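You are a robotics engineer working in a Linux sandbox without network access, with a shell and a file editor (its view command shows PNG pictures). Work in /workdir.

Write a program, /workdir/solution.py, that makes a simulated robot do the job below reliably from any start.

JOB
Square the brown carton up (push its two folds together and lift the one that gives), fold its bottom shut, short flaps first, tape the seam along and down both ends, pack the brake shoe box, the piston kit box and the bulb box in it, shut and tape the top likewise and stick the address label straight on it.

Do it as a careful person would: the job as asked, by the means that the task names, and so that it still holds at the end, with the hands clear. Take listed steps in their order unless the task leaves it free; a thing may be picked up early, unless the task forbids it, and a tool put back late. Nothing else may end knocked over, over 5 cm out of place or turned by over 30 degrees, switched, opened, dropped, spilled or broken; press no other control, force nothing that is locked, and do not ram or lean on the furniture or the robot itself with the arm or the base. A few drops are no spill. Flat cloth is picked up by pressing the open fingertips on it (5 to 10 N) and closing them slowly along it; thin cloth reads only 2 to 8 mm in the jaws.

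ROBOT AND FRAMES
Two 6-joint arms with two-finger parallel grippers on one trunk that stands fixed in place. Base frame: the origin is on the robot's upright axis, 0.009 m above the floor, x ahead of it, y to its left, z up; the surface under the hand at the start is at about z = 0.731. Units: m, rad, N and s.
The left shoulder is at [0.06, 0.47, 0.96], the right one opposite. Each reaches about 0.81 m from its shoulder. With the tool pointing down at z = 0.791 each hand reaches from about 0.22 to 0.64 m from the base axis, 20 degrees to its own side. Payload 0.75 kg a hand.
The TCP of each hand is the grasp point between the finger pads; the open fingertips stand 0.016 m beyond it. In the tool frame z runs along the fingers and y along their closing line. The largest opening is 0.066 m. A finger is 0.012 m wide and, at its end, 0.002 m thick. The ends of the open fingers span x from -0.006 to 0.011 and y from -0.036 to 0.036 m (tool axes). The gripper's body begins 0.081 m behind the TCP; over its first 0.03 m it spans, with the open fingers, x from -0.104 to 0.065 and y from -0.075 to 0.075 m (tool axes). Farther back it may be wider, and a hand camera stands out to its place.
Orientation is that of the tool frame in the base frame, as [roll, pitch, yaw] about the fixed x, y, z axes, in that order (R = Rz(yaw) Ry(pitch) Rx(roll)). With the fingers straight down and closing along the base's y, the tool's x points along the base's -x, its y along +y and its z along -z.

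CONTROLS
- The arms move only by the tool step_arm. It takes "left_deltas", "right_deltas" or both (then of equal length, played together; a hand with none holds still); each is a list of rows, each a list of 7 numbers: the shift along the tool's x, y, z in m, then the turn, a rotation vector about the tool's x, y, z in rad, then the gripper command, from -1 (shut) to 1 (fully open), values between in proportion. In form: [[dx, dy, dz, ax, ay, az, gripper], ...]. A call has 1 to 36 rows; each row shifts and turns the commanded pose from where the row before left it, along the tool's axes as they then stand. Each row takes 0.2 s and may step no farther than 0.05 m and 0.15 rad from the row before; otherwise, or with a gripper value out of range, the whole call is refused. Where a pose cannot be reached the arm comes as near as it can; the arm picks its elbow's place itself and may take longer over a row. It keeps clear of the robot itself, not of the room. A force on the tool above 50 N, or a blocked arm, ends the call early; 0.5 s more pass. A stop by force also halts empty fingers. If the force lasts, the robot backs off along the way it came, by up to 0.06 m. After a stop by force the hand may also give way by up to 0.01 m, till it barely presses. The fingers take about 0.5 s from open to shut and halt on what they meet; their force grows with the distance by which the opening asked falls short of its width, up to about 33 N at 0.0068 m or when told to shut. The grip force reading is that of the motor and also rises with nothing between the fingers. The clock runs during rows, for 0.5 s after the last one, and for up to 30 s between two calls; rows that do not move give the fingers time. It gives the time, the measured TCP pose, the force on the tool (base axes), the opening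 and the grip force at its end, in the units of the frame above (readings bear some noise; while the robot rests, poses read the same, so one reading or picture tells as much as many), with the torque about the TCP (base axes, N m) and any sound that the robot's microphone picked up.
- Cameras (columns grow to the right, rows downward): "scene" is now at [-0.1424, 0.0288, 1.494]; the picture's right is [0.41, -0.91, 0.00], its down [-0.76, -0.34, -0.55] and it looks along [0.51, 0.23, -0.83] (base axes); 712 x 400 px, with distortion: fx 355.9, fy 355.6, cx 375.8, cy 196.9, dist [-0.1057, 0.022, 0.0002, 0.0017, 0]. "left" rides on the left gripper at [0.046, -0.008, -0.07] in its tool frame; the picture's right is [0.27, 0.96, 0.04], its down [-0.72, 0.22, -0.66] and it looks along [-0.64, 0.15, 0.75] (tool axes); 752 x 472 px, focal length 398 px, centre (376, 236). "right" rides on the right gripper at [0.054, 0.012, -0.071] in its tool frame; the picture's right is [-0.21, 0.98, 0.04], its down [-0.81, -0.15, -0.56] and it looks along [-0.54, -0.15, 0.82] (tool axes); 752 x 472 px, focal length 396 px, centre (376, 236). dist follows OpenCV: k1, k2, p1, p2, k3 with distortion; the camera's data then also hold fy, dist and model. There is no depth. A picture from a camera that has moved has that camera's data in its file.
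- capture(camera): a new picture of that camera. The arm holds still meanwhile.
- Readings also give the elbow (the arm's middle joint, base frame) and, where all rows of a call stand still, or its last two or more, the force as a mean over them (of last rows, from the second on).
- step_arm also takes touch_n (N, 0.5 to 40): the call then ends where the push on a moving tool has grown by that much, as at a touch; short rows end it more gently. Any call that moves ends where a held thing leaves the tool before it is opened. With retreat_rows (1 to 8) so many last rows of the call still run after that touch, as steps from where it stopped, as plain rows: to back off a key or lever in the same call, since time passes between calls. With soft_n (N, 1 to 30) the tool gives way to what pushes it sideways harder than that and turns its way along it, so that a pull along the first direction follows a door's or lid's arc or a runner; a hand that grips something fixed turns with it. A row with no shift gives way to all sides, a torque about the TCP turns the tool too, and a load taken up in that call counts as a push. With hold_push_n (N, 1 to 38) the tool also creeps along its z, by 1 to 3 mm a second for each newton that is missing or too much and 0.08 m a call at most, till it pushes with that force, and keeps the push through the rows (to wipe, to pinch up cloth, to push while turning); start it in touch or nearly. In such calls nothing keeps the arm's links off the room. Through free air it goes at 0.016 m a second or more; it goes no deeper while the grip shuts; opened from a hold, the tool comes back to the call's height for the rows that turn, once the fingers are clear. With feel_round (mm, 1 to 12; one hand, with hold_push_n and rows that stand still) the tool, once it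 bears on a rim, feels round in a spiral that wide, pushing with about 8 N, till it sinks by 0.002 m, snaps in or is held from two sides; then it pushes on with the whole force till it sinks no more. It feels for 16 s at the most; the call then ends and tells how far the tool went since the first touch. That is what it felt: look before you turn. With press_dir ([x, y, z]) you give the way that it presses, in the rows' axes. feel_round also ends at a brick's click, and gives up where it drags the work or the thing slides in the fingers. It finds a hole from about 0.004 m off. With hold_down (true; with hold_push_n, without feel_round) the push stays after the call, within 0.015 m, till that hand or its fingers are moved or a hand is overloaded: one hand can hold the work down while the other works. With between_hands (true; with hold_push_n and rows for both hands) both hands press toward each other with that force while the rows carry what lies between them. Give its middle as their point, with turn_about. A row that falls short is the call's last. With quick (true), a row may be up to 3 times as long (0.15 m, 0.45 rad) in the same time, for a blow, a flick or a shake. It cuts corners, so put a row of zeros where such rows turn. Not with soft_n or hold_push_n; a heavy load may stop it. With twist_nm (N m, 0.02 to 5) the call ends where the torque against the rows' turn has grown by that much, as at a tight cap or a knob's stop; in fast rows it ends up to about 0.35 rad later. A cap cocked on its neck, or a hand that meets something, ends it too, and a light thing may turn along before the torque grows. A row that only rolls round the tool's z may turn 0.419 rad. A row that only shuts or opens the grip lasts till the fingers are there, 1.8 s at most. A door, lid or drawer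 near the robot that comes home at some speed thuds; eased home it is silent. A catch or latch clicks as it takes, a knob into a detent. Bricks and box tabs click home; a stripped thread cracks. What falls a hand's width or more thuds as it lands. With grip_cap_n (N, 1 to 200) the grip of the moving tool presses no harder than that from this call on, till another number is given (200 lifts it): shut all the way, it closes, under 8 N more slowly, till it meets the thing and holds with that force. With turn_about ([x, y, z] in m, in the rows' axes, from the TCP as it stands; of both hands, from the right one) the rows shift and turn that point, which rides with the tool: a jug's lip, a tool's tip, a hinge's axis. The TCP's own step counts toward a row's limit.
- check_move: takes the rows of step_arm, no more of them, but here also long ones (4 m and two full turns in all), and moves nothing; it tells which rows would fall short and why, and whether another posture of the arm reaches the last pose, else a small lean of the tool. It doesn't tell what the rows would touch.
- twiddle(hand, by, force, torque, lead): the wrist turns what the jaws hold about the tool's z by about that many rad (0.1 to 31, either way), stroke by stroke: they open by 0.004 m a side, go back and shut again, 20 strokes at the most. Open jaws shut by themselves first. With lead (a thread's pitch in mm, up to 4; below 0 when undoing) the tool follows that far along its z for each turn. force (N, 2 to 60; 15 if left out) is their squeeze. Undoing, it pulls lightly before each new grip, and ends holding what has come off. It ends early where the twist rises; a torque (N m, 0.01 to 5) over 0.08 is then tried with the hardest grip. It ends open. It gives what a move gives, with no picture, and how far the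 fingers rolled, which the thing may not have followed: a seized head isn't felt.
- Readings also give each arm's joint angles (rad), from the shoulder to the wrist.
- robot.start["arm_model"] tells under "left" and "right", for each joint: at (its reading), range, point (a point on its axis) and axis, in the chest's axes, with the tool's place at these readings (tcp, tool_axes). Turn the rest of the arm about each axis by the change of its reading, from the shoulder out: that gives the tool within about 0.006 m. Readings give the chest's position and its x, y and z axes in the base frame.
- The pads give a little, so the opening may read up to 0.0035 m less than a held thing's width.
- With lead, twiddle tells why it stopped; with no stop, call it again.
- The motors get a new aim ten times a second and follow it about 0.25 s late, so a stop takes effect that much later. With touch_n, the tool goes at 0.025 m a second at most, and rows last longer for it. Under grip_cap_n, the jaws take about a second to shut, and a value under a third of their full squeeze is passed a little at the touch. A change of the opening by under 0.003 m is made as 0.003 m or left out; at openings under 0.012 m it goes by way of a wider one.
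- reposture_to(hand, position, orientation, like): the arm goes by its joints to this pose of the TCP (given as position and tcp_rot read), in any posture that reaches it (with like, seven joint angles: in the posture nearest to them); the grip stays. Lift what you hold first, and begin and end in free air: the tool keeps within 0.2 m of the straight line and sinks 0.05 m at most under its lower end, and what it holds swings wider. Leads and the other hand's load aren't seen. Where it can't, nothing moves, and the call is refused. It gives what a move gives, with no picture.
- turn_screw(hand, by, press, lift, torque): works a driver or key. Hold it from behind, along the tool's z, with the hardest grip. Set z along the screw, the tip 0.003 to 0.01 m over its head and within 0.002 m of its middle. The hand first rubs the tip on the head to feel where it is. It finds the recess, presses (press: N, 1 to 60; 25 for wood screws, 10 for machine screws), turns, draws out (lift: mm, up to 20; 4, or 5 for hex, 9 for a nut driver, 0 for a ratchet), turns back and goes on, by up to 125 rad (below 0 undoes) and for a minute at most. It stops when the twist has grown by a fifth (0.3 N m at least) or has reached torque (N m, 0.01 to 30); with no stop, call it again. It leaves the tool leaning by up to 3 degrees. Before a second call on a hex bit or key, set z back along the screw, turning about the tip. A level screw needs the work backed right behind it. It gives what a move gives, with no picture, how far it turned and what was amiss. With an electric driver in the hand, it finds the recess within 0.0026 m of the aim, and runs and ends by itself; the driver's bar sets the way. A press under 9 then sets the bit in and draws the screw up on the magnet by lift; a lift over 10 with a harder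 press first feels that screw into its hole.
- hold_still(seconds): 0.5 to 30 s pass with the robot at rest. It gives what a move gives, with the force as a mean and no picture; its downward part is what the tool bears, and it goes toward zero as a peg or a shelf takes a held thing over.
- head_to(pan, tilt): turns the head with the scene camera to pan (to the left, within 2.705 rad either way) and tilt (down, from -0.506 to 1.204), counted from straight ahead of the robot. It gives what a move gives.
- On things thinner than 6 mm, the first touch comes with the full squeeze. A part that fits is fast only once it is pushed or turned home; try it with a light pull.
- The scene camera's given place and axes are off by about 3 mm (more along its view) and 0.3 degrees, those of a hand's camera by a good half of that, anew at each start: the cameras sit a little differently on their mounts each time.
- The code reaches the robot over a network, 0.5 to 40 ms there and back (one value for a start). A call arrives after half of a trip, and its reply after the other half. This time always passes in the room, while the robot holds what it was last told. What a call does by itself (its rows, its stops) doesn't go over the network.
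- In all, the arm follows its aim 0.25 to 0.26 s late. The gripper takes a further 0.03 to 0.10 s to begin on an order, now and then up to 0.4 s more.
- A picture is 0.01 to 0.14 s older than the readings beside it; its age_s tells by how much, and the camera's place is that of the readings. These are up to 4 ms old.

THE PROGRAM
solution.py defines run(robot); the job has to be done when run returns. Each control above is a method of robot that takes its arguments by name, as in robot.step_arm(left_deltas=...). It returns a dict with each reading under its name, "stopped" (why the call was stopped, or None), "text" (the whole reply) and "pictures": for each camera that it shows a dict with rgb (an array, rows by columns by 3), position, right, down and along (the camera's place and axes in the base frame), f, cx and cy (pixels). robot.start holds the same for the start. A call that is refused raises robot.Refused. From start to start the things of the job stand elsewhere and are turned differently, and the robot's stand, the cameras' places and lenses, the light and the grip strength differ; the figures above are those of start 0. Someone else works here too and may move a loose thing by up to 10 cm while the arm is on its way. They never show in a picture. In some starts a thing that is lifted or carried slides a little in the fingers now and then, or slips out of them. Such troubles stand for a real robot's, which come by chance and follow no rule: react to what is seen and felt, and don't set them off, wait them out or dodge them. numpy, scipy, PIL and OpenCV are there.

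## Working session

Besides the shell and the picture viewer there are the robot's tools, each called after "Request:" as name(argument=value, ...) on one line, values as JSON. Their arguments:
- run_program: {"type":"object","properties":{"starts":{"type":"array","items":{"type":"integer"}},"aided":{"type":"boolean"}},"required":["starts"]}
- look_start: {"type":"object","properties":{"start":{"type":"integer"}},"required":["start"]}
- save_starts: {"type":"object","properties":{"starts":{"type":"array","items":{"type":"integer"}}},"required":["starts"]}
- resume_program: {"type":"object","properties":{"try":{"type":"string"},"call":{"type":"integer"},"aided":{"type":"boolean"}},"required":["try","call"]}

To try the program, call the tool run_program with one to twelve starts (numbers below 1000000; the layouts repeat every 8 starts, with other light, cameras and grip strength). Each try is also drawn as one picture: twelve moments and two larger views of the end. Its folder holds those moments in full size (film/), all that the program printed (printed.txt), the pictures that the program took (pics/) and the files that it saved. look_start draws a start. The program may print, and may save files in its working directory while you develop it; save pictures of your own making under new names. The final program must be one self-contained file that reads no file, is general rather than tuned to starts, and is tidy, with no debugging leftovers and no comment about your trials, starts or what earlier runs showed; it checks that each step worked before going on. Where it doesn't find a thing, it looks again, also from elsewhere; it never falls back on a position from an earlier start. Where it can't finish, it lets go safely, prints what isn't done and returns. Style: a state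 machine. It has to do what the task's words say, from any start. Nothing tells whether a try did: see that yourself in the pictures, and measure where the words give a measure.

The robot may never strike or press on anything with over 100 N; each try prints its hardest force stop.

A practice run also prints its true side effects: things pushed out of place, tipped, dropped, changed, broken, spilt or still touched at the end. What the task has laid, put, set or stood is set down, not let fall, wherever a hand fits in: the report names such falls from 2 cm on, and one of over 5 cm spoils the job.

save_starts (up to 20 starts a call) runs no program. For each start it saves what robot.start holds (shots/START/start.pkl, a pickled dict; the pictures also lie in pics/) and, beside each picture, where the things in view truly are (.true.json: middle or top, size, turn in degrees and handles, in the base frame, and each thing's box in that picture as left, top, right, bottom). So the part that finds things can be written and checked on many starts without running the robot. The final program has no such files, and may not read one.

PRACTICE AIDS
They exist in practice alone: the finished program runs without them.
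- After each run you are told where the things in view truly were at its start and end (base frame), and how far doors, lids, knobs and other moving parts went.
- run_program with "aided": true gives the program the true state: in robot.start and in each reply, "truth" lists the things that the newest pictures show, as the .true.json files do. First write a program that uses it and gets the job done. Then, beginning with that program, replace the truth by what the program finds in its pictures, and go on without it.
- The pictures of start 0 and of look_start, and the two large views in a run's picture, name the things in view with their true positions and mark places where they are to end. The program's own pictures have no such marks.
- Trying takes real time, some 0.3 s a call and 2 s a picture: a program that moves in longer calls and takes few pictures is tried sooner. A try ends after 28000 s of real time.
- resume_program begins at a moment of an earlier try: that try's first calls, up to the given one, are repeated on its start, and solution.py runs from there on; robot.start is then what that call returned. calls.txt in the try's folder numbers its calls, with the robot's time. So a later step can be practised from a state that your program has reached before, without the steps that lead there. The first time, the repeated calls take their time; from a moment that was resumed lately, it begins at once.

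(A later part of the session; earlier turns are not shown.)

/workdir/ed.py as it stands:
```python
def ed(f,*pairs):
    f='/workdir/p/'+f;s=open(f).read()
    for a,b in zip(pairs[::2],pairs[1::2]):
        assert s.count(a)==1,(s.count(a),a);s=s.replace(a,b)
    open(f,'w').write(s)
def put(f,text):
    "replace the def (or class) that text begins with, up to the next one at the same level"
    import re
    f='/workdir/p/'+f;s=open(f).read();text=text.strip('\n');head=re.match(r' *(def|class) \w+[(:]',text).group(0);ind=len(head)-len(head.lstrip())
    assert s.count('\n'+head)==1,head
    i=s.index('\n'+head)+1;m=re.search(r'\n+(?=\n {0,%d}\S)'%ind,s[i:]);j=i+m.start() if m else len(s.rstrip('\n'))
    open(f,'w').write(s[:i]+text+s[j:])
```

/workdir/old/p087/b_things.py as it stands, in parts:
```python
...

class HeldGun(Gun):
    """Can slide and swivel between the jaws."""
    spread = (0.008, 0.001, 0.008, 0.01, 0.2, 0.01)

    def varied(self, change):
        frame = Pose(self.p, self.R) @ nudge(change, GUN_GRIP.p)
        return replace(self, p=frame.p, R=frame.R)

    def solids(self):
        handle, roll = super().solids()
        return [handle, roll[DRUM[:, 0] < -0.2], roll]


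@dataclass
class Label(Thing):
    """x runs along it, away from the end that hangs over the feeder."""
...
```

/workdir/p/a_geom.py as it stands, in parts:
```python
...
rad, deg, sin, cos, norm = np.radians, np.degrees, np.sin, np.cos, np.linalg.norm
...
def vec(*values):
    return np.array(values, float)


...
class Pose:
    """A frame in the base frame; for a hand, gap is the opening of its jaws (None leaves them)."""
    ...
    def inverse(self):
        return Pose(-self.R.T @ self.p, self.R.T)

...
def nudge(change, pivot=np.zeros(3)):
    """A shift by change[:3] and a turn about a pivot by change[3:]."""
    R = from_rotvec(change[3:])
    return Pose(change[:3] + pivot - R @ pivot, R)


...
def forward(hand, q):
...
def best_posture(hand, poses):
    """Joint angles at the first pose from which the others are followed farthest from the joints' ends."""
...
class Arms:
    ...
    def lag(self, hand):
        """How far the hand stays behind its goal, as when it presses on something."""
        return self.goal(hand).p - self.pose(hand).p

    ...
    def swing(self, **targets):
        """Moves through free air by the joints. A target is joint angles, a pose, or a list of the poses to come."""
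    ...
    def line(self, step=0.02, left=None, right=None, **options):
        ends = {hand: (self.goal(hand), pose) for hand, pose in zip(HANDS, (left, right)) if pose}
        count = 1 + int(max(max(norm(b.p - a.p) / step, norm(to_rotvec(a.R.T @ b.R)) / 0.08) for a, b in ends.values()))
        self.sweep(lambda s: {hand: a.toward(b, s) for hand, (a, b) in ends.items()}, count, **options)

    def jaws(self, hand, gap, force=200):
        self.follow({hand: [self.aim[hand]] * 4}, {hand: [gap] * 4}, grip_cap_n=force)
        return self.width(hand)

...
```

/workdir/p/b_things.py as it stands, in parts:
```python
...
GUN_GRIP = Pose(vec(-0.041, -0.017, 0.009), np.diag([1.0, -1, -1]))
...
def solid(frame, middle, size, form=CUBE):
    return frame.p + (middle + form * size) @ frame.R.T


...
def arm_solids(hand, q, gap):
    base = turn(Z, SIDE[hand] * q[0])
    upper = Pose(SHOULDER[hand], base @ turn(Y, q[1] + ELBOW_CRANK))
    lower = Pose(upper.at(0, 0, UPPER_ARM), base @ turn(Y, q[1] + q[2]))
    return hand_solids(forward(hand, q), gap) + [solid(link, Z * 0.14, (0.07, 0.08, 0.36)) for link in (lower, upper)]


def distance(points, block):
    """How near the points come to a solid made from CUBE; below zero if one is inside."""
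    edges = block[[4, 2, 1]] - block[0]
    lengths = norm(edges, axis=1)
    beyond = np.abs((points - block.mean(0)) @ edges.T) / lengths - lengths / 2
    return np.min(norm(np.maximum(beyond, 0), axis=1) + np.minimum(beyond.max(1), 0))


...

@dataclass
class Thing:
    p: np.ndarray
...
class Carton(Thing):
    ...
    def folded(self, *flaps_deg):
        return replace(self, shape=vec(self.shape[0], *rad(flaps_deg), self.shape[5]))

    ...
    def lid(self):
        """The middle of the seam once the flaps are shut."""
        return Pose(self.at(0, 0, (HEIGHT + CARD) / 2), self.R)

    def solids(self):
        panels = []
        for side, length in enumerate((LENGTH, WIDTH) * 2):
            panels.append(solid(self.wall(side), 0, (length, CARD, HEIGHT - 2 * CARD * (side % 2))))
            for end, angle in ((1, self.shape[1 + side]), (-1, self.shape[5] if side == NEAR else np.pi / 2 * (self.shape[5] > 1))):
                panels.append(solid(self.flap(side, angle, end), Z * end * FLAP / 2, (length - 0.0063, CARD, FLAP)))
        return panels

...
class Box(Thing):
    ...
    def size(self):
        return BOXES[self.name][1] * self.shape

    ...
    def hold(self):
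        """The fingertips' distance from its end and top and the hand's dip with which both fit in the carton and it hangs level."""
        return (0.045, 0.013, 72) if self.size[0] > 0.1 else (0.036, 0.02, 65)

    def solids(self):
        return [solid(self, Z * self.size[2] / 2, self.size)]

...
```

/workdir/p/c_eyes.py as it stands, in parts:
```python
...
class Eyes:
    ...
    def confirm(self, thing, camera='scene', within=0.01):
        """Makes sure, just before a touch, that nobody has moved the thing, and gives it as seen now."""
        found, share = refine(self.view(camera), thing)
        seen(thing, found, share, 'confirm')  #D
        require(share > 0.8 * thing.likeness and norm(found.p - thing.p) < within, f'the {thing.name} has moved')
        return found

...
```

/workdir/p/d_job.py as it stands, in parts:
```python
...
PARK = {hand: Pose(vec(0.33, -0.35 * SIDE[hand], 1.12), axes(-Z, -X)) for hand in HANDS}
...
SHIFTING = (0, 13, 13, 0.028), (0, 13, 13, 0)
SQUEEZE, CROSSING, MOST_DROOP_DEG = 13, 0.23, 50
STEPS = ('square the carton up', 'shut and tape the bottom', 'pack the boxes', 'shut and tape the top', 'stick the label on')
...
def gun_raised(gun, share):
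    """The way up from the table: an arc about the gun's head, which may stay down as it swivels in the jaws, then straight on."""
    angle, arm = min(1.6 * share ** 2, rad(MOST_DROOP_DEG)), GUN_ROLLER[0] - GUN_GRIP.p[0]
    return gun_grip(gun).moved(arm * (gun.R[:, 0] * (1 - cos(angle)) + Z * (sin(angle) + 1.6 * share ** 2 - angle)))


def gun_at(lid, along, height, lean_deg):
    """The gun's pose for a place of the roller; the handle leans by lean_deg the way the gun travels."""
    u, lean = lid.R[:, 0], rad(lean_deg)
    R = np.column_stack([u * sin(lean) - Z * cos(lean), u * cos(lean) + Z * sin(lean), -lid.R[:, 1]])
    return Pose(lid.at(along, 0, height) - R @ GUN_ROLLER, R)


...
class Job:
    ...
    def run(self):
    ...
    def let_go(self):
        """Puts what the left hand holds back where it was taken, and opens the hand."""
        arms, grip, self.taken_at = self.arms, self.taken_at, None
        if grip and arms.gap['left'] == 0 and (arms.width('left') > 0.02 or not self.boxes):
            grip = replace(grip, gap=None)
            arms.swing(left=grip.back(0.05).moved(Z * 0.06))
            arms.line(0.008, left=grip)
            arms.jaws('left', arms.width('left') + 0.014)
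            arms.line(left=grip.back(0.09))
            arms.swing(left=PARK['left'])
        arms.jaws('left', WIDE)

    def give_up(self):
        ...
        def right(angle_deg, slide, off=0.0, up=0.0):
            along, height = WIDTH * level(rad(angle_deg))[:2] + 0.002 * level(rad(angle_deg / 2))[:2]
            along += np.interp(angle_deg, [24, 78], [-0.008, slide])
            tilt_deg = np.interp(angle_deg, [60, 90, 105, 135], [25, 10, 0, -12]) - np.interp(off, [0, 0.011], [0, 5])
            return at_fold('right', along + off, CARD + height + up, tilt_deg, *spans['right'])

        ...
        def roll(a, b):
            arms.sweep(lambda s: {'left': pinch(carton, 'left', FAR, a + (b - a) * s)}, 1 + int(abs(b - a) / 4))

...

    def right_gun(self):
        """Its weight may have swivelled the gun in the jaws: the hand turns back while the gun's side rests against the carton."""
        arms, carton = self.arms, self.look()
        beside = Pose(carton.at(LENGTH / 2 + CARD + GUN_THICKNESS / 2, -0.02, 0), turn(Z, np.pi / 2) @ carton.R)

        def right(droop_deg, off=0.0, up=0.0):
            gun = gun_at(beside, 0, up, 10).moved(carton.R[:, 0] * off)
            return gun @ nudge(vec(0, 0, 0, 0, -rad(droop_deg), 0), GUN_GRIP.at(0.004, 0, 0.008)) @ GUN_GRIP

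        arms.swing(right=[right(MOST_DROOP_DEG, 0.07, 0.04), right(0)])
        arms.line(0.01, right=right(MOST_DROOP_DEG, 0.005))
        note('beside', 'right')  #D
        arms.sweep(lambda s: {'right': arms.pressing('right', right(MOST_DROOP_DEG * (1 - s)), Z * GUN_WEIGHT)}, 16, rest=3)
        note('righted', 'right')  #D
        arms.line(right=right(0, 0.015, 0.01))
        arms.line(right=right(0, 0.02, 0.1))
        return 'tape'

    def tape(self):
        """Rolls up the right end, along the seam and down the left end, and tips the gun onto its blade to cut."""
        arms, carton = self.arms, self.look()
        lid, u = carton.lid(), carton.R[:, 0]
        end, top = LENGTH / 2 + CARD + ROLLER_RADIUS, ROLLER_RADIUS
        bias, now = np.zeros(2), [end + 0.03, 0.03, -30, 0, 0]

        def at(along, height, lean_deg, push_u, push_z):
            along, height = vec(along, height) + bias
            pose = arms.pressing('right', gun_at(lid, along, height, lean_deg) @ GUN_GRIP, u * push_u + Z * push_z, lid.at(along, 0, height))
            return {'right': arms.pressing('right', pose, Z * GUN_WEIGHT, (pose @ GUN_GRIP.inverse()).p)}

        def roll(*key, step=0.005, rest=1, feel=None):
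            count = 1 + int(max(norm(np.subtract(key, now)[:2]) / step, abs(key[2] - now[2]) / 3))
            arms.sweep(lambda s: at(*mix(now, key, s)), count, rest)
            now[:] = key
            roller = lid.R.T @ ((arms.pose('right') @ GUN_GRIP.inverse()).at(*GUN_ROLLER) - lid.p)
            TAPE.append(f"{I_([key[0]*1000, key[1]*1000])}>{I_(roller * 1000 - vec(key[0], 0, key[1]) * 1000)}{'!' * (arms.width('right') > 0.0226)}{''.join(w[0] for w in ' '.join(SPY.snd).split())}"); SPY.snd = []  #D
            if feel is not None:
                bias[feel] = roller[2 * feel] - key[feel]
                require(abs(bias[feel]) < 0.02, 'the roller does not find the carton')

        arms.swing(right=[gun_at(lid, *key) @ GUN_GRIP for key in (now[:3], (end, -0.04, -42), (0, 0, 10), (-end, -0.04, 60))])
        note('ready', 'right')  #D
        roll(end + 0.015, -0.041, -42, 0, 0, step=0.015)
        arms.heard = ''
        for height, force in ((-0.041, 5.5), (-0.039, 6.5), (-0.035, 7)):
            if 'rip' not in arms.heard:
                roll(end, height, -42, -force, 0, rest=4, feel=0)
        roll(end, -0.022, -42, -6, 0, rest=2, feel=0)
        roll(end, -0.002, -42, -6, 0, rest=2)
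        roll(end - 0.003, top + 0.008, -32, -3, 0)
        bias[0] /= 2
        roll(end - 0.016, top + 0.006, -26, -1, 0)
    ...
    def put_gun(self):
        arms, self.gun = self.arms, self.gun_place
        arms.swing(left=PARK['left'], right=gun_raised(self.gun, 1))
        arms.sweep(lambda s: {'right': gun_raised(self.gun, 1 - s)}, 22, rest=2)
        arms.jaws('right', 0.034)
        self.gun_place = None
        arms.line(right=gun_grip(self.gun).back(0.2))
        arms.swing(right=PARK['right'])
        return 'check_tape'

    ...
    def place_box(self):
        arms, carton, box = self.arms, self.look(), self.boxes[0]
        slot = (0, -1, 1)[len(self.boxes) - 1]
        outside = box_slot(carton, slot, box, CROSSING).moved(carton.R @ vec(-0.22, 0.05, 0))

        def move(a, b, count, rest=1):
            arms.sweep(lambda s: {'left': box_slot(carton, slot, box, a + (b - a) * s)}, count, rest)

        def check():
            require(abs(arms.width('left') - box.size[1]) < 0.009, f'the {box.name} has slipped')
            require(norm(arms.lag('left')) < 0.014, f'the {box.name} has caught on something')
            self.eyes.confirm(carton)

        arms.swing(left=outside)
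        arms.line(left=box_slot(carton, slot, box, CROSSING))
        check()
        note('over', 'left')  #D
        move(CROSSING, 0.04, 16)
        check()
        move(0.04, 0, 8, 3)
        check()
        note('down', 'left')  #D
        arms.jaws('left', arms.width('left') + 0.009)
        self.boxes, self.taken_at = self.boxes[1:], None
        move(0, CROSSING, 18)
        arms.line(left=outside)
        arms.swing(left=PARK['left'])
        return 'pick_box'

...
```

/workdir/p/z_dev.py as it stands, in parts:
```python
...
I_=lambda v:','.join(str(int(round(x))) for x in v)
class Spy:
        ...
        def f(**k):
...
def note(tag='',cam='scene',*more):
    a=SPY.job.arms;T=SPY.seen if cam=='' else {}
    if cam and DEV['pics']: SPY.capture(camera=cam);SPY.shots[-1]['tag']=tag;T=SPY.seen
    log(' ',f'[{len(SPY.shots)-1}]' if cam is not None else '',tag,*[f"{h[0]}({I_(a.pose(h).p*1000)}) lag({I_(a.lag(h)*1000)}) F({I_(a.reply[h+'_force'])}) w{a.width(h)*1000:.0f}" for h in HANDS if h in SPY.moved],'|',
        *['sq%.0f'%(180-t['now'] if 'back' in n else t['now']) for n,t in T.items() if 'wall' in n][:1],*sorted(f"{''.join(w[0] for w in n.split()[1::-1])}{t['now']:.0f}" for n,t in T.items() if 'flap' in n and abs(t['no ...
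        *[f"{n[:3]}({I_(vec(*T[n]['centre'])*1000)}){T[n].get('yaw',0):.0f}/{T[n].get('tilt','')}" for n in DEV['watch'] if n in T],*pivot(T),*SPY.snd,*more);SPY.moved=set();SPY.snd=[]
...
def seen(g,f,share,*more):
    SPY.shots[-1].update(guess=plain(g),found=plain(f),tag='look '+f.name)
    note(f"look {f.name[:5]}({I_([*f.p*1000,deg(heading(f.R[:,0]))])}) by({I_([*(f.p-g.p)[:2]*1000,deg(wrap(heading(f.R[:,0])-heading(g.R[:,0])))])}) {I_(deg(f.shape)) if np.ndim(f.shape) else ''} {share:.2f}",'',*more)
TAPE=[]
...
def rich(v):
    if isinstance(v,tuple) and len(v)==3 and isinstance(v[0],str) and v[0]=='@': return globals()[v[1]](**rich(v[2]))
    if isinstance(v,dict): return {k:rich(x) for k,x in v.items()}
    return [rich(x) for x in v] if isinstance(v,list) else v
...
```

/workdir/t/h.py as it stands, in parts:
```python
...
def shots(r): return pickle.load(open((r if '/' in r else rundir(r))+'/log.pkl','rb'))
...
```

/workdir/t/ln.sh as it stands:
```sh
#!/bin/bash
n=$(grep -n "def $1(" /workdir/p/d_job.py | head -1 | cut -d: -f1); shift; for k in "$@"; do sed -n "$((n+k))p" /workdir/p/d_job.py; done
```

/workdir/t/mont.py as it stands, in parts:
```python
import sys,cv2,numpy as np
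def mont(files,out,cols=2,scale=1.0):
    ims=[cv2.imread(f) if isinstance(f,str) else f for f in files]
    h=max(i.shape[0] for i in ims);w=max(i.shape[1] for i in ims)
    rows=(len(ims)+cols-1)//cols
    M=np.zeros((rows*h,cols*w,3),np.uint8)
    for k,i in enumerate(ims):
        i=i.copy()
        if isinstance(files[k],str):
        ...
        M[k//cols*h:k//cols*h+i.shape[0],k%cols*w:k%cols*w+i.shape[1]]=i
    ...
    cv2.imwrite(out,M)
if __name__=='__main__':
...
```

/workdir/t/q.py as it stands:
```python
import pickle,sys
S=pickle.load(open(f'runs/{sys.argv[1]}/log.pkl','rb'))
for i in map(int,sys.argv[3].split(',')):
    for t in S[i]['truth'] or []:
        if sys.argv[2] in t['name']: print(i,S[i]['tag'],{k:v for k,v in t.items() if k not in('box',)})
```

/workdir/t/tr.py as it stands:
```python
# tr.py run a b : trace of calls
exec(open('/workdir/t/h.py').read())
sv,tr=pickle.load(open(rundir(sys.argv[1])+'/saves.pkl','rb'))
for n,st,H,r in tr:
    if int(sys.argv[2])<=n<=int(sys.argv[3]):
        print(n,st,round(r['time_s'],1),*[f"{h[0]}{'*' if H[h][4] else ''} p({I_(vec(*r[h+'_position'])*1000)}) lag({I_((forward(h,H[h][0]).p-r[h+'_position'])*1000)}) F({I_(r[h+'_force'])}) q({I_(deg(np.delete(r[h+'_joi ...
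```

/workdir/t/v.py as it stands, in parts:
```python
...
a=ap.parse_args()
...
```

```bash
cd /workdir && export OPENBLAS_NUM_THREADS=1 && ./LB 093_start25 200 | sed -n '70,103p' | sed 's/add(.*\/0//' | cut -c1-150;  ./LB 093_start21 200 | sed -n '82,114p' | sed 's/add(.*\/0//' | cut -c1-150
```

```text
== 15 check_place call 246 t=461
  [70] look carto(433,-131,875,-72) by(0,0,0) 89,46,89,53,88,4 0.78 | sq90 bb53 bf48 bl87 br87 
== 16 shift call 247 t=461
  [71] look carto(433,-131,875,-72) by(0,0,0) 89,46,90,53,88,4 0.78 | sq90 bb53 bf48 bl87 br87 
  [72] look carto(433,-131,875,-72) by(0,0,0) 89,46,91,53,88,4 0.76 | sq90 bb53 bf48 bl87 br87  confirm
   squeezed l(393,-9,914) lag(-4,-6,5) w43 r(474,-256,912) lag(-7,18,2) w43 |
  [73] lifted l(392,-9,930) lag(-3,-6,11) w43 r(475,-256,930) lag(-8,18,5) w43 | sq90 bb52 bf48 bl87 br87 
  [74] moved l(340,8,929) lag(-3,-5,11) w43 r(421,-239,932) lag(-7,14,3) w43 | sq90 bb52 bf48 bl87 br87 
  [75] look carto(379,-115,875,-72) by(-54,16,0) 88,46,91,50,88,5 0.82 | sq90 bb51 bf48 bl87 br87 
== 17 fold_near call 267 t=500
  [76] look carto(379,-115,875,-72) by(0,0,0) 88,46,92,50,88,5 0.82 | sq90 bb51 bf48 bl87 br87 
  [77] near r(339,-120,941) lag(-2,-4,-11) w0 | sq90 bb51 bf90 bl90 br90  1
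== 18 hold_flaps call 276 t=519
  [78] look carto(384,-118,875,-72) by(5,-3,0) 89,90,90,47,90,2 0.79 | sq90 bb51 bf90 bl90 br90 
  [79] pinned l(403,-60,946) lag(-3,0,-11) w0 | sq90 bb90 bf90 bl90 br90 
  [80] open l(382,-66,951) lag(-7,-2,-10) w53 | sq90 bb90 bf90 bl90 br90 
  [81] pressed l(376,-67,946) lag(-7,1,-27) w52 | sq90 bb90 bf90 bl90 br90  0
== 19 take_gun call 291 t=547
  [82] look tape (482,-348,778,41) by(12,6,0)  0.80 | sq90 bb90 bf90 bl90 br90 tf2 
  [83] look tape (478,-349,778,41) by(-4,0,0)  0.68 | sq90 bb90 bf90 bl90 br90  confirm
   around r(457,-387,786) lag(1,-1,0) w34 |
== 20 right_gun call 299 t=564
  [84] look carto(381,-118,875,-72) by(-3,0,0) 89,90,87,93,90,4 0.91 | sq90 bb90 bf90 bl90 br90  droop51
  [85] beside r(411,-271,1058) lag(-1,3,6) w22 | sq92 bb90 bf90 bl90 br90  droop56
  [86] righted r(412,-270,1060) lag(0,2,5) w22 | sq92 bb90 bf90 bl90 br90  droop4
== 21 tape call 308 t=582
  [87] look carto(337,-104,875,-104) by(-44,14,-32) 93,90,87,94,90,2 0.96 | sq92 bb90 bf90 bl90 br90  droop4
  [88] TROUBLE the right hand cannot reach that far | sq92 bb90 bf90 bl90 br90  droop4
== 22 recover call 310 t=582
== 23 check_place call 325 t=618
  [89] look carto(450,-95,875,-103) by(113,9,1) 90,54,87,53,88,2 0.91 | sq90 bb53 bf51 bl87 br87 
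== 24 shift call 326 t=618
  [90] look carto(450,-95,875,-103) by(0,0,0) 90,54,87,53,88,3 0.91 | sq90 bb53 bf51 bl87 br87 
  [91] look carto(450,-95,875,-103) by(0,0,0) 90,54,87,53,88,2 0.90 | sq90 bb53 bf51 bl87 br87  confirm
== 16 pick_box call 281 t=542
  [77] look carto(353,-39,798,-89) by(0,0,0) 88,0,1,3,2,89 0.97 | sq92 
  [78] look brake(666,104,746,97) by(0,0,0) 53 0.97 | sq92 
  [79] look pisto(433,143,746,97) by(0,0,0) 53 0.98 | sq92 
  [80] look bulb (568,198,746,-89) by(-12,-2,-179) 55 0.97 | sq92 
room 0.018363895540847622 (1, 0, 0.036, 0.02, 65)
  [81] look pisto(429,144,746,97) by(-5,2,0) 53 0.95 | sq92  confirm
   around l(428,153,782) lag(0,-1,0) w66 |
  [82] grip l(427,152,781) lag(0,0,1) w51 | sq92 
  [83] lifted l(426,167,846) lag(0,-2,3) w51 | sq92 
== 17 place_box call 293 t=555
  [84] look carto(352,-39,798,-89) by(0,0,0) 88,0,1,3,2,89 0.97 | sq92 
  [85] look carto(352,-39,798,-89) by(0,0,0) 88,0,1,3,2,88 0.94 | sq92  confirm
  [86] over | sq92 
  [87] look carto(352,-39,798,-89) by(0,-1,0) 87,-3,1,3,7,88 0.89 | sq92  confirm
  [88] look carto(354,-39,798,-89) by(1,-1,0) 88,0,0,2,13,88 0.87 | sq92  confirm
  [89] down | sq92 
== 18 pick_box call 307 t=582
  [90] look carto(354,-39,798,-89) by(1,-1,0) 88,0,1,2,3,88 0.97 | sq92 
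  [91] look bulb (568,199,746,-89) by(0,0,0) 55 0.97 | sq92 
  [92] look brake(666,104,746,97) by(0,0,0) 53 0.97 | sq92 
room 0.043618877907478364 (1, 0, 0.036, 0.02, 65)
  [93] look bulb (564,205,746,-90) by(-4,7,-1) 52 0.98 | sq92  confirm
   around l(563,216,776) lag(0,-2,-2) w51 |
  [94] grip l(565,215,777) lag(-1,-1,-2) w35 | sq92 
  [95] lifted l(561,227,836) lag(3,-1,6) w35 | sq92 
== 19 place_box call 318 t=595
  [96] look carto(354,-39,798,-89) by(0,0,0) 88,0,1,2,3,87 0.97 | sq92 
  [97] look carto(354,-39,798,-89) by(0,0,0) 88,0,1,3,3,86 0.94 | sq92  confirm
  [98] over | sq92 
  [99] look carto(354,-40,798,-89) by(0,-1,0) 87,0,1,2,9,86 0.95 | sq92  confirm
  [100] TROUBLE the bulb box has caught on something l(382,13,804) lag(-2,3,-14) w35 | sq92 
== 20 recover call 327 t=610
```

```bash
cd /workdir && export OPENBLAS_NUM_THREADS=1 && python3 t/q.py 093_start25 "brown carton" 84,85,86,87,88,89 | cut -c1-150; python3 t/v.py -r 093_start25 -i=84,87 -c 230,80,330,250 -s 1.3 -n 2; cp t/a.png /tmp/1.png; python3 t/v.py -r 093_start21 -i=88,100 -c 190,80,330,250 -s 1.3 -n 2; python3 -c "
import cv2,numpy as np
cv2.imwrite('t/a.png',np.vstack([cv2.imread('/tmp/1.png'),cv2.imread('t/a.png')]))"; python3 t/tr.py 093_start25 300 325 | sed 's/l\*\? p([^r]*r/r/' | cut -c1-150
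```

```text
84 look carton {'name': 'brown carton', 'centre': [0.308, -0.136, 0.875], 'size': [0.22, 0.101, 0.004], 'yaw': -72.0, 'tilt': 90, 'foot_top_z': [0.824
84 look carton {'name': 'brown carton inside', 'top': [0.381, -0.112, 0.919], 'size': [0.208, 0.138], 'yaw': -72.0}
84 look carton {'name': 'brown carton left bottom flap', 'centre': [0.358, -0.042, 0.922], 'handles': [[0.39, -0.062, 0.922]], 'moves': 'turns', 'axis
84 look carton {'name': 'brown carton back bottom flap', 'centre': [0.418, -0.099, 0.925], 'handles': [[0.401, -0.143, 0.925]], 'moves': 'turns', 'axi
84 look carton {'name': 'brown carton front bottom flap', 'centre': [0.344, -0.124, 0.925], 'handles': [[0.361, -0.081, 0.925]], 'moves': 'turns', 'ax
84 look carton {'name': 'brown carton left wall', 'centre': [0.346, -0.006, 0.875], 'moves': 'turns', 'axis': [0.0, 0.0, 1.0], 'pivot': [0.418, 0.016,
84 look carton {'name': 'brown carton back wall', 'centre': [0.454, -0.087, 0.875], 'moves': 'turns', 'axis': [0.0, 0.0, 1.0], 'pivot': [0.487, -0.192
84 look carton {'name': 'brown carton right bottom flap', 'centre': [0.404, -0.182, 0.922], 'handles': [[0.372, -0.161, 0.922]], 'moves': 'turns', 'ax
84 look carton {'name': 'brown carton left top flap', 'centre': [0.346, -0.006, 0.79], 'handles': [[0.346, -0.006, 0.76]], 'moves': 'turns', 'axis': [
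84 look carton {'name': 'brown carton right wall', 'centre': [0.417, -0.218, 0.875], 'moves': 'turns', 'axis': [0.0, 0.0, 1.0], 'pivot': [0.345, -0.24
84 look carton {'name': 'brown carton back top flap', 'centre': [0.454, -0.087, 0.786], 'handles': [[0.454, -0.087, 0.756]], 'moves': 'turns', 'axis':
85 beside {'name': 'brown carton', 'centre': [0.26, -0.085, 0.875], 'size': [0.22, 0.101, 0.004], 'yaw': -103.0, 'tilt': 90, 'foot_top_z': [0.824, 0.9
85 beside {'name': 'brown carton inside', 'top': [0.334, -0.102, 0.919], 'size': [0.208, 0.138], 'yaw': -103.0}
85 beside {'name': 'brown carton back bottom flap', 'centre': [0.374, -0.104, 0.925], 'handles': [[0.337, -0.132, 0.925]], 'moves': 'turns', 'axis': [
85 beside {'name': 'brown carton left bottom flap', 'centre': [0.353, -0.027, 0.922], 'handles': [[0.371, -0.061, 0.922]], 'moves': 'turns', 'axis': [
85 beside {'name': 'brown carton front bottom flap', 'centre': [0.297, -0.093, 0.925], 'handles': [[0.334, -0.065, 0.925]], 'moves': 'turns', 'axis': 
85 beside {'name': 'brown carton back wall', 'centre': [0.411, -0.113, 0.875], 'moves': 'turns', 'axis': [0.0, 0.0, 1.0], 'pivot': [0.384, -0.219, 0.8
85 beside {'name': 'brown carton left wall', 'centre': [0.36, 0.01, 0.875], 'moves': 'turns', 'axis': [0.0, 0.0, 1.0], 'pivot': [0.434, -0.005, 0.875]
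85 beside {'name': 'brown carton right bottom flap', 'centre': [0.317, -0.17, 0.922], 'handles': [[0.299, -0.136, 0.922]], 'moves': 'turns', 'axis': [
85 beside {'name': 'brown carton right wall', 'centre': [0.31, -0.208, 0.875], 'moves': 'turns', 'axis': [0.0, 0.0, 1.0], 'pivot': [0.237, -0.192, 0.8
85 beside {'name': 'brown carton back top flap', 'centre': [0.411, -0.113, 0.786], 'handles': [[0.411, -0.113, 0.756]], 'moves': 'turns', 'axis': [0.2
85 beside {'name': 'brown carton left top flap', 'centre': [0.36, 0.01, 0.79], 'handles': [[0.36, 0.01, 0.76]], 'moves': 'turns', 'axis': [-0.98, 0.18
86 righted {'name': 'brown carton', 'centre': [0.26, -0.085, 0.875], 'size': [0.22, 0.101, 0.004], 'yaw': -103.0, 'tilt': 90, 'foot_top_z': [0.824, 0.
86 righted {'name': 'brown carton inside', 'top': [0.334, -0.102, 0.919], 'size': [0.208, 0.138], 'yaw': -103.0}
86 righted {'name': 'brown carton back bottom flap', 'centre': [0.374, -0.104, 0.925], 'handles': [[0.337, -0.132, 0.925]], 'moves': 'turns', 'axis': 
86 righted {'name': 'brown carton left bottom flap', 'centre': [0.353, -0.027, 0.922], 'handles': [[0.372, -0.061, 0.922]], 'moves': 'turns', 'axis': 
86 righted {'name': 'brown carton front bottom flap', 'centre': [0.297, -0.093, 0.925], 'handles': [[0.334, -0.065, 0.925]], 'moves': 'turns', 'axis':
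86 righted {'name': 'brown carton back wall', 'centre': [0.411, -0.113, 0.875], 'moves': 'turns', 'axis': [0.0, 0.0, 1.0], 'pivot': [0.384, -0.219, 0.
86 righted {'name': 'brown carton left wall', 'centre': [0.36, 0.01, 0.875], 'moves': 'turns', 'axis': [0.0, 0.0, 1.0], 'pivot': [0.434, -0.005, 0.875
86 righted {'name': 'brown carton right bottom flap', 'centre': [0.317, -0.17, 0.922], 'handles': [[0.299, -0.136, 0.922]], 'moves': 'turns', 'axis': 
86 righted {'name': 'brown carton right wall', 'centre': [0.31, -0.208, 0.875], 'moves': 'turns', 'axis': [0.0, 0.0, 1.0], 'pivot': [0.237, -0.192, 0.
86 righted {'name': 'brown carton back top flap', 'centre': [0.411, -0.113, 0.786], 'handles': [[0.411, -0.113, 0.756]], 'moves': 'turns', 'axis': [0.
86 righted {'name': 'brown carton left top flap', 'centre': [0.36, 0.01, 0.79], 'handles': [[0.36, 0.01, 0.76]], 'moves': 'turns', 'axis': [-0.98, 0.1
87 look carton {'name': 'brown carton', 'centre': [0.26, -0.085, 0.875], 'size': [0.22, 0.101, 0.004], 'yaw': -103.0, 'tilt': 90, 'foot_top_z': [0.824
87 look carton {'name': 'brown carton inside', 'top': [0.334, -0.102, 0.919], 'size': [0.208, 0.138], 'yaw': -103.0}
87 look carton {'name': 'brown carton back bottom flap', 'centre': [0.374, -0.104, 0.925], 'handles': [[0.337, -0.132, 0.925]], 'moves': 'turns', 'axi
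87 look carton {'name': 'brown carton left bottom flap', 'centre': [0.353, -0.027, 0.922], 'handles': [[0.372, -0.061, 0.922]], 'moves': 'turns', 'axi
87 look carton {'name': 'brown carton front bottom flap', 'centre': [0.297, -0.093, 0.925], 'handles': [[0.334, -0.065, 0.925]], 'moves': 'turns', 'ax
87 look carton {'name': 'brown carton back wall', 'centre': [0.411, -0.113, 0.875], 'moves': 'turns', 'axis': [0.0, 0.0, 1.0], 'pivot': [0.384, -0.219
87 look carton {'name': 'brown carton left wall', 'centre': [0.36, 0.01, 0.875], 'moves': 'turns', 'axis': [0.0, 0.0, 1.0], 'pivot': [0.434, -0.005, 0
87 look carton {'name': 'brown carton right bottom flap', 'centre': [0.317, -0.17, 0.922], 'handles': [[0.299, -0.136, 0.922]], 'moves': 'turns', 'axi
87 look carton {'name': 'brown carton right wall', 'centre': [0.31, -0.208, 0.875], 'moves': 'turns', 'axis': [0.0, 0.0, 1.0], 'pivot': [0.237, -0.192
87 look carton {'name': 'brown carton back top flap', 'centre': [0.411, -0.113, 0.786], 'handles': [[0.411, -0.113, 0.756]], 'moves': 'turns', 'axis':
87 look carton {'name': 'brown carton left top flap', 'centre': [0.36, 0.01, 0.79], 'handles': [[0.36, 0.01, 0.76]], 'moves': 'turns', 'axis': [-0.98,
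88 TROUBLE the right hand cannot reach that far {'name': 'brown carton', 'centre': [0.26, -0.085, 0.875], 'size': [0.22, 0.101, 0.004], 'yaw': -103.0,
88 TROUBLE the right hand cannot reach that far {'name': 'brown carton inside', 'top': [0.334, -0.102, 0.919], 'size': [0.208, 0.138], 'yaw': -103.0}
88 TROUBLE the right hand cannot reach that far {'name': 'brown carton back bottom flap', 'centre': [0.374, -0.104, 0.925], 'handles': [[0.337, -0.132
88 TROUBLE the right hand cannot reach that far {'name': 'brown carton left bottom flap', 'centre': [0.353, -0.027, 0.922], 'handles': [[0.372, -0.061
88 TROUBLE the right hand cannot reach that far {'name': 'brown carton front bottom flap', 'centre': [0.297, -0.093, 0.925], 'handles': [[0.334, -0.06
88 TROUBLE the right hand cannot reach that far {'name': 'brown carton back wall', 'centre': [0.411, -0.113, 0.875], 'moves': 'turns', 'axis': [0.0, 0
88 TROUBLE the right hand cannot reach that far {'name': 'brown carton left wall', 'centre': [0.36, 0.01, 0.875], 'moves': 'turns', 'axis': [0.0, 0.0,
88 TROUBLE the right hand cannot reach that far {'name': 'brown carton right bottom flap', 'centre': [0.317, -0.17, 0.922], 'handles': [[0.299, -0.136
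88 TROUBLE the right hand cannot reach that far {'name': 'brown carton right wall', 'centre': [0.31, -0.208, 0.875], 'moves': 'turns', 'axis': [0.0, 0
88 TROUBLE the right hand cannot reach that far {'name': 'brown carton back top flap', 'centre': [0.411, -0.113, 0.786], 'handles': [[0.411, -0.113, 0
88 TROUBLE the right hand cannot reach that far {'name': 'brown carton left top flap', 'centre': [0.36, 0.01, 0.79], 'handles': [[0.36, 0.01, 0.76]], 
89 look carton {'name': 'brown carton', 'centre': [0.374, -0.072, 0.875], 'size': [0.22, 0.101, 0.004], 'yaw': -102.0, 'tilt': 90, 'foot_top_z': [0.82
89 look carton {'name': 'brown carton inside', 'top': [0.449, -0.088, 0.919], 'size': [0.208, 0.138], 'yaw': -102.0}
89 look carton {'name': 'brown carton right bottom flap', 'centre': [0.433, -0.16, 0.924], 'handles': [[0.416, -0.126, 0.925]], 'moves': 'turns', 'axi
89 look carton {'name': 'brown carton right wall', 'centre': [0.425, -0.197, 0.875], 'moves': 'turns', 'axis': [0.0, 0.0, 1.0], 'pivot': [0.352, -0.17
89 look carton {'name': 'brown carton front bottom flap', 'centre': [0.403, -0.078, 0.949], 'handles': [[0.433, -0.048, 0.968]], 'moves': 'turns', 'ax
89 look carton {'name': 'brown carton back bottom flap', 'centre': [0.494, -0.098, 0.949], 'handles': [[0.463, -0.128, 0.966]], 'moves': 'turns', 'axi
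89 look carton {'name': 'brown carton back wall', 'centre': [0.524, -0.104, 0.875], 'moves': 'turns', 'axis': [0.0, 0.0, 1.0], 'pivot': [0.498, -0.211
89 look carton {'name': 'brown carton left bottom flap', 'centre': [0.465, -0.016, 0.923], 'handles': [[0.482, -0.05, 0.925]], 'moves': 'turns', 'axis
89 look carton {'name': 'brown carton front top flap', 'centre': [0.375, -0.072, 0.786], 'handles': [[0.375, -0.072, 0.756]], 'moves': 'turns', 'axis'
89 look carton {'name': 'brown carton left wall', 'centre': [0.473, 0.021, 0.875], 'moves': 'turns', 'axis': [0.0, 0.0, 1.0], 'pivot': [0.546, 0.003, 
301 right_gun 568.8 r* p(469,-333,1072) lag(-34,8,41) F(14,3,-1) q(7,13,74,25,94,15) 
302 right_gun 573.1 r* p(438,-327,1106) lag(-3,1,7) F(14,0,0) q(1,6,85,44,92,-110) 
303 right_gun 575.4 r* p(416,-266,1067) lag(-2,3,7) F(12,0,-1) q(10,3,96,44,80,-109) 
305 right_gun 579.8 r* p(421,-271,1067) lag(0,1,5) F(1,1,0) q(1,20,102,84,103,-134) 
307 right_gun 580.8 r* p(425,-284,1074) lag(0,0,4) F(-11,1,-3) q(-1,20,100,83,105,-132) 
308 right_gun 582.5 r* p(426,-291,1165) lag(-2,1,5) F(-1,0,-9) q(-2,14,91,87,108,-116) 
311 recover 584.0 r* p(426,-292,1163) lag(0,1,1) F(-12,2,-6) q(-2,14,91,87,108,-115) 
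312 recover 585.0 r* p(426,-292,1163) lag(0,1,1) F(-12,2,-6) q(-2,14,91,87,108,-115) 
313 recover 585.9 r* p(426,-292,1163) lag(0,1,1) F(-10,0,-7) q(-2,14,91,87,108,-115) 
314 recover 587.0 r* p(423,-283,1163) lag(-1,1,2) F(-12,1,-6) q(-1,14,91,87,108,-115) 
315 recover 588.9 l* p(358,-47,974) lag(2,1,4) F(8,-13,0) q(58,33,62,6,61,-15) 
316 recover 590.2 l* p(359,-48,1002) lag(2,3,5) F(0,1,-4) q(58,33,56,6,66,-14) 
317 recover 591.6 l* p(358,-46,1031) lag(2,1,5) F(-6,10,-5) q(58,33,50,6,72,-14) 
318 recover 596.1 r* p(442,-286,1067) lag(67,-51,-7) F(-12,-2,-7) q(8,18,75,42,101,28) 
319 recover 600.5 r* p(509,-337,1058) lag(0,0,3) F(-12,-3,-8) q(15,21,61,3,96,154) 
320 recover 605.8 r* p(462,-383,790) lag(1,1,-2) F(4,1,6) q(11,27,108,4,43,149) 
321 recover 607.3 r* p(462,-383,789) lag(1,1,-1) F(-1,-1,3) q(11,27,108,4,43,149) 
322 recover 610.0 r* p(461,-381,987) lag(0,2,1) F(0,0,-6) q(11,10,92,4,76,150) 
323 recover 614.8 r* p(330,-342,1126) lag(-1,1,-5) F(6,2,2) q(23,-12,91,3,98,22) 
324 recover 615.9 r* p(330,-342,1126) lag(-1,1,-5) F(6,2,2) q(23,-12,91,3,98,22) 
325 recover 618.3 l* p(329,360,1120) lag(-2,-2,1) F(-1,-1,0) q(23,-11,90,-1,102,25) 
```

View /workdir/t/a.png

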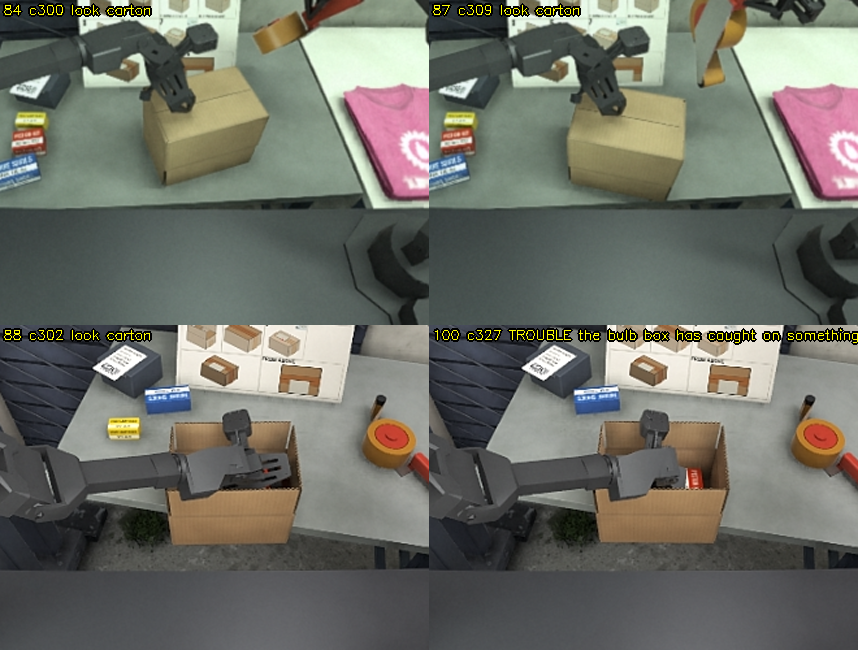

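```bash
cd /workdir && export OPENBLAS_NUM_THREADS=1
python3 - <<'EOF'
exec(open('/workdir/t/h.py').read())
for run,I in(('093_start21',(88,89,99,100)),('093_start24',[i for i,s in enumerate(shots('093_start24')) if s['tag']=='down'])):
  S=shots(run)
  for i in I:
    s=S[i];j=rich(s['job']);c=j['carton'].folded(0,0,0,0);q=np.delete(s['r']['left_joint angles'],2)+s['off']['left'];seat=rich(s['seat'])['left'];P=seat@forward('left',q);b=j['boxes'][0]
    parts=[solid(seat,0,1,p) for p in arm_solids('left',q,s['r']['left_gripper_width'])];out=[]
    for n,p in zip('f f rail cam motor wrist fore'.split(),parts):
        F=p[ConvexHull(p).simplices];V=np.linspace(F,np.roll(F,1,1),30).reshape(-1,3)
        for k,fl in enumerate(c.solids()):
            d=distance(V,fl)
            if d<0.012: out.append(f"{n}-{'NRFL'[k//3]}{'wfb'[k%3]}{d*1000:.0f}")
    T=[t for x in S[i-1:i+3] for t in x['truth'] if t['name']==b.name]
    print(run[-2:],i,b.name[:4],round(float(np.ravel(b.shape)[0]),2),'tcp',I_(c.R.T@(P.p-c.p)*1000+(0,0,52.5)),out,'q',I_(deg(q)),[(I_(c.R.T@(vec(*t['centre'])-c.p)*1000+(0,0,52.5)),t['tilt'],I_((vec(*t['foot_top_z'])-c.p[2])*1000+52.5)) for t in T])
EOF
```

```text
21 88 pist 0.93 tcp 56,28,62 ['rail-Rf2', 'cam-Nw6', 'cam-Nf2', 'motor-Ff1', 'wrist-Nf8'] q 65,55,57,-24,44,84 [('62,32,74', 18, '45,103'), ('64,35,42', 18, '13,71'), ('64,35,42', 18, '13,71'), ('68,35,29', 0, '8,50')]
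21 89 pist 0.93 tcp 56,28,62 ['rail-Rf2', 'cam-Nw6', 'cam-Nf2', 'motor-Ff1', 'wrist-Nf8'] q 65,55,57,-24,44,84 [('64,35,42', 18, '13,71'), ('64,35,42', 18, '13,71'), ('68,35,29', 0, '8,50'), ('68,35,29', 0, '8,50')]
21 99 bulb 0.91 tcp -56,25,84 ['rail-Lf2', 'cam-Nf0'] q 65,53,56,-31,79,70 [('-25,16,254', 13, '231,277'), ('-59,39,67', 18, '43,90'), ('-55,43,40', 16, '18,63'), ('-232,219,18', 0, '1,36')]
21 100 bulb 0.91 tcp -52,28,58 ['rail-Lf6', 'cam-Nw4', 'cam-Nf2', 'motor-Ff-1', 'wrist-Nf6', 'fore-Nf12'] q 65,56,56,-32,75,73 [('-59,39,67', 18, '43,90'), ('-55,43,40', 16, '18,63'), ('-232,219,18', 0, '1,36'), ('-232,219,18', 0, '1,36')]
24 88 brak 0.94 tcp 56,22,70 ['rail-Rf3', 'cam-Nf5', 'motor-Ff2'] q 67,61,43,-18,56,89 [('63,14,49', 18, '22,76'), ('63,14,49', 18, '22,76'), ('66,16,28', 0, '8,47'), ('66,16,28', 0, '8,47')]
24 100 pist 0.93 tcp -52,28,62 ['rail-Lf6', 'cam-Nw7', 'cam-Nf3', 'motor-Ff2', 'wrist-Nf9'] q 68,63,41,-28,88,81 [('-56,32,49', 18, '21,78'), ('-56,32,49', 18, '21,78'), ('-65,33,29', 0, '8,50'), ('-65,33,29', 0, '8,50')]
24 111 bulb 0.93 tcp 1,31,52 ['cam-Nw8', 'cam-Nf6', 'motor-Ff4'] q 68,63,43,-27,71,89 [('1,36,36', 1, '18,55'), ('1,36,36', 1, '18,55'), ('1,36,22', 0, '5,40'), ('1,36,22', 0, '5,40')]
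```

```bash
cd /workdir && export OPENBLAS_NUM_THREADS=1 && cat > /tmp/e.py <<'EOF'
from ed import *
ed('b_things.py',"(0.045, 0.013, 72) if self.size[0] > 0.1 else (0.036, 0.02, 65)","(0.044, 0.012, 70) if self.size[0] > 0.1 else (0.036, 0.016, 65)",
'''@dataclass
class Label(Thing):''','''class HeldGun(Gun):
    """shape is the angle by which it has swivelled in the jaws."""
    spread = (0.1,)

    def varied(self, change):
        pose = Pose(self.p, self.R) @ swivel(change[0])
        return replace(self, p=pose.p, R=pose.R, shape=self.shape + change[0])


def swivel(angle):
    return nudge(vec(0, 0, 0, 0, angle, 0), GUN_GRIP.at(0.004, 0, 0.008))


@dataclass
class Label(Thing):''')
ed('d_job.py',"return gun @ nudge(vec(0, 0, 0, 0, -rad(droop_deg), 0), GUN_GRIP.at(0.004, 0, 0.008)) @ GUN_GRIP","return gun @ swivel(-rad(droop_deg)) @ GUN_GRIP",
"        arms.swing(right=[right(MOST_DROOP_DEG, 0.07, 0.04), right(0)])\n","        self.swing_gun(right(MOST_DROOP_DEG, 0.07, 0.04), right(0))\n",
"""        arms.line(right=right(0, 0.02, 0.1))
""","""        arms.line(right=right(0, 0.02, 0.1))
        arms.swing(right=GUN_HANGING)
""",
"    def right_gun(self):",'''    def swing_gun(self, *poses):
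        """Takes the gun to the first of the poses; it is turned high up, since it may hang low."""
        target = best_posture('right', list(poses))
        for roll in (self.arms.aim['right'][5], target[5]):
            self.arms.swing(right=vec(*GUN_ALOFT, roll))
        self.arms.swing(right=list(poses))

    def right_gun(self):''',
"SQUEEZE, CROSSING,","GUN_ALOFT, GUN_HANGING = rad([0, 0, 70, 0, 110]), rad([4, 0, 90, 90, 12, -100])\nSQUEEZE, CROSSING,",
"        arms.swing(left=PARK['left'], right=gun_raised(self.gun, 1))\n","        arms.swing(left=PARK['left'])\n        self.swing_gun(gun_raised(self.gun, 1))\n",
"""        bias, now = np.zeros(2), [end + 0.03, 0.03, -30, 0, 0]
""","""        bias, now = np.zeros(2), [end + 0.03, 0.03, -30, 0, 0]
        arms.swing(right=[gun_at(lid, *key) @ GUN_GRIP for key in (now[:3], (end, -0.04, -42), (0, 0, 10), (-end, -0.04, 60))])
        held = arms.pose('right') @ GUN_GRIP.inverse()
        grip = swivel(-self.eyes.confirm(HeldGun(held.p, held.R)).shape) @ GUN_GRIP
""",
"gun_at(lid, along, height, lean_deg) @ GUN_GRIP, u * push_u","gun_at(lid, along, height, lean_deg) @ grip, u * push_u",
"(pose @ GUN_GRIP.inverse()).p)}","(pose @ grip.inverse()).p)}",
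"roller = lid.R.T @ ((arms.pose('right') @ GUN_GRIP.inverse())","roller = lid.R.T @ ((arms.pose('right') @ grip.inverse())",
"""
        arms.swing(right=[gun_at(lid, *key) @ GUN_GRIP for key in (now[:3], (end, -0.04, -42), (0, 0, 10), (-end, -0.04, 60))])
        note('ready', 'right')  #D
""","\n",
"        def check():\n","        def check(most_lag):\n","norm(arms.lag('left')) < 0.014, f'the {box.name} has caught","norm(arms.lag('left')) < most_lag, f'the {box.name} has caught",
"""        check()
        note('over', 'left')  #D
        move(CROSSING, 0.04, 16)
        check()
        move(0.04, 0, 8, 3)
        check()
""","""        check(0.014)
        note('over', 'left')  #D
        move(CROSSING, 0.04, 16)
        check(0.014)
        move(0.04, 0, 8, 3)
        check(0.022)
""")
ed('z_dev.py',"{I_(deg(f.shape)) if np.ndim(f.shape) else ''}","{I_(deg(np.ravel(f.shape)))}")
EOF
PYTHONPATH=. python3 /tmp/e.py; sed -n 90,110p t/dry3.py | cut -c1-250; (timeout 550 python3 t/dry3.py 0123 -s take_gun,right_gun,tape,put_gun -t 15 > /tmp/a 2>&1 & timeout 550 python3 t/dry3.py 4567 -s take_gun,right_gun,tape,put_gun -t 15 > /tmp/b 2>&1; wait); cat /tmp/a /tmp/b | grep -E "^L|gun|tape|rror"
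```

```text
    view=lambda s,*a:None
    confirm=lambda s,t,*a,**k:t
    follow=lambda s,*a,**k:a[-1]
    def identify(s,things,*a): return things[-1]
    def shows(s,*a): return True
    def find_carton(s,v): return s.robot.W['carton']
    def calibrate(s,v,c): s.robot.nv=len(v);return c,[1]
    def find_rest(s,c): return [s.robot.W[k] for k in('table','gun','label')]+[list(s.robot.W['boxes'])]
if os.path.exists('/workdir/t/ideal.py'): exec(open('/workdir/t/ideal.py').read())
m.Eyes=Ideal
def one(n):
    r=Mock(n);j=r.job=Job(r);out=[];places=[]
    try:
        while j.state!='done':
            st=j.state;j.state=getattr(j,st)()
            if st in('stand','tip_over','set_upright','shift'): places.append(f'({I_([*j.carton.p[:2]*1000,deg(heading(j.carton.R[:,0]))])})')
            if st in('fold_far','fold_near') and not j.upright: j.carton=j.carton.varied(vec(.004,0,0,rad(3.5)))
            if st==A.s=='survey': break
    except Trouble as e: out.append(f'  {st}: {e} '+str([x.lineno-getattr(Job,x.name).__code__.co_firstlineno for x in traceback.extract_tb(e.__traceback__) if hasattr(Job,x.name)]))
    by={}
    for (st,k),(d,ln) in r.worst.items(): by.setdefault(st,[]).append(f'{k} {d*1000:.0f}@{ln}')
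  dr=rad(50) if st!='put_gun' else max(0,rad(50)-np.arccos(-P.R[2,2]));G=P@GUN_GRIP.inverse()@nudge(vec(0,0,0,0,dr,0),GUN_GRIP.p);out.append(('DROOP',np.vstack([Gun(G.p,G.R).solids()[1],solid(G,GUN_ROLLER,(.025,.025,.058),DRUM)])))
  dr=rad(50) if st!='put_gun' else max(0,rad(50)-np.arccos(-P.R[2,2]));G=P@GUN_GRIP.inverse()@nudge(vec(0,0,0,0,dr,0),GUN_GRIP.p);out.append(('DROOP',np.vstack([Gun(G.p,G.R).solids()[1],solid(G,GUN_ROLLER,(.025,.025,.058),DRUM)])))
L0 t=931 views 18 (410,-70,-72) (413,-80,-75) (317,-60,-80) (415,-85,-66)
  right_gun: r.DROOP-l.motor 10@16
  tape: r.GUN-l.rail 12@43, r.GUN-l.arm 4@46
  tape^: r.GUN-l.rail 12@43, r.GUN-l.arm 4@46, r.q2 10@49, r.rail-deck 14@49
L1 t=948 views 20 (380,-115,-72) (380,-80,-86) (333,-40,-100) (355,-40,-66)
  right_gun: r.q5 13@15, r.DROOP-l.motor 12@16
  tape: r.GUN-l.rail 12@43, l.reach 14@55
  tape^: r.GUN-l.rail 12@43, r.q2 0@48, r.reach -1@46, r.rail-deck 4@49
L2 t=951 views 18 (410,-70,-72) (397,-80,-86) (367,-20,-90) (415,-85,-66)
  right_gun: r.DROOP-l.motor 10@16
  tape: r.GUN-l.rail 12@43, r.GUN-l.arm 4@46
  tape^: r.GUN-l.rail 12@43, r.GUN-l.arm 3@46, r.q2 11@49
L3 t=939 views 20 (400,-55,-72) (397,-53,-86) (350,-40,-100) (415,-40,-63)
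  take_gun: r.q6 13@11
  right_gun: r.q6 13@4, r.DROOP-l.motor 12@16
  tape: r.GUN-l.rail 12@43, r.GUN-l.arm 7@46, r.q2 12@48
  put_gun: r.q6 13@4
  take_gun^: r.q6 13@11
  right_gun^: r.q6 13@4, r.DROOP-l.motor 14@16
  tape^: r.GUN-l.rail 12@43, r.GUN-l.arm 11@45, r.q2 3@48, r.reach 13@46, r.rail-deck 8@49
  put_gun^: r.q6 13@4
  dr=rad(50) if st!='put_gun' else max(0,rad(50)-np.arccos(-P.R[2,2]));G=P@GUN_GRIP.inverse()@nudge(vec(0,0,0,0,dr,0),GUN_GRIP.p);out.append(('DROOP',np.vstack([Gun(G.p,G.R).solids()[1],solid(G,GUN_ROLLER,(.025,.025,.058),DRUM)])))
L4 t=951 views 16 (380,-100,-72) (380,-80,-86) (300,-60,-90) (415,-85,-66)
  right_gun: r.q5 14@15, r.DROOP-l.motor 12@16
  tape: r.GUN-l.rail 12@43, r.GUN-l.arm 13@46
  right_gun^: r.DROOP-l.motor 14@16
  tape^: r.GUN-l.rail 12@43, r.GUN-l.arm 2@46, r.q2 12@49
L5 t=980 views 18 (390,-85,-72) (380,-80,-86) (367,-40,-90) (415,-85,-66)
  right_gun: r.DROOP-l.motor 11@16
  tape: r.GUN-l.rail 12@43, r.GUN-l.arm 7@46
  right_gun^: r.DROOP-l.motor 14@16
  tape^: r.GUN-l.rail 12@43, r.GUN-l.arm 2@46, r.q2 12@49
L6 t=956 views 16 (410,-85,-72) (380,-107,-86) (317,-40,-80) (415,-85,-66)
  right_gun: r.DROOP-l.motor 9@16
  tape: r.GUN-l.rail 12@43, r.GUN-l.arm -1@46
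  right_gun^: r.DROOP-l.motor 15@16
  tape^: r.GUN-l.rail 12@43, r.GUN-l.arm 3@46, r.q2 11@49
L7 t=946 views 16 (410,-100,-69) (380,-80,-86) (300,-80,-90) (415,-85,-66)
  right_gun: r.q5 12@15, r.DROOP-l.motor 7@16
  tape: r.GUN-l.rail 12@43
  tape^: r.GUN-l.rail 12@43, r.GUN-l.arm 3@46, r.q2 11@49
```

```bash
cd /workdir && mkdir -p old/p099 && cp p/* old/p099/ && ./mk2 -t 1 -w 'address label'
```

```text
(no output)
```

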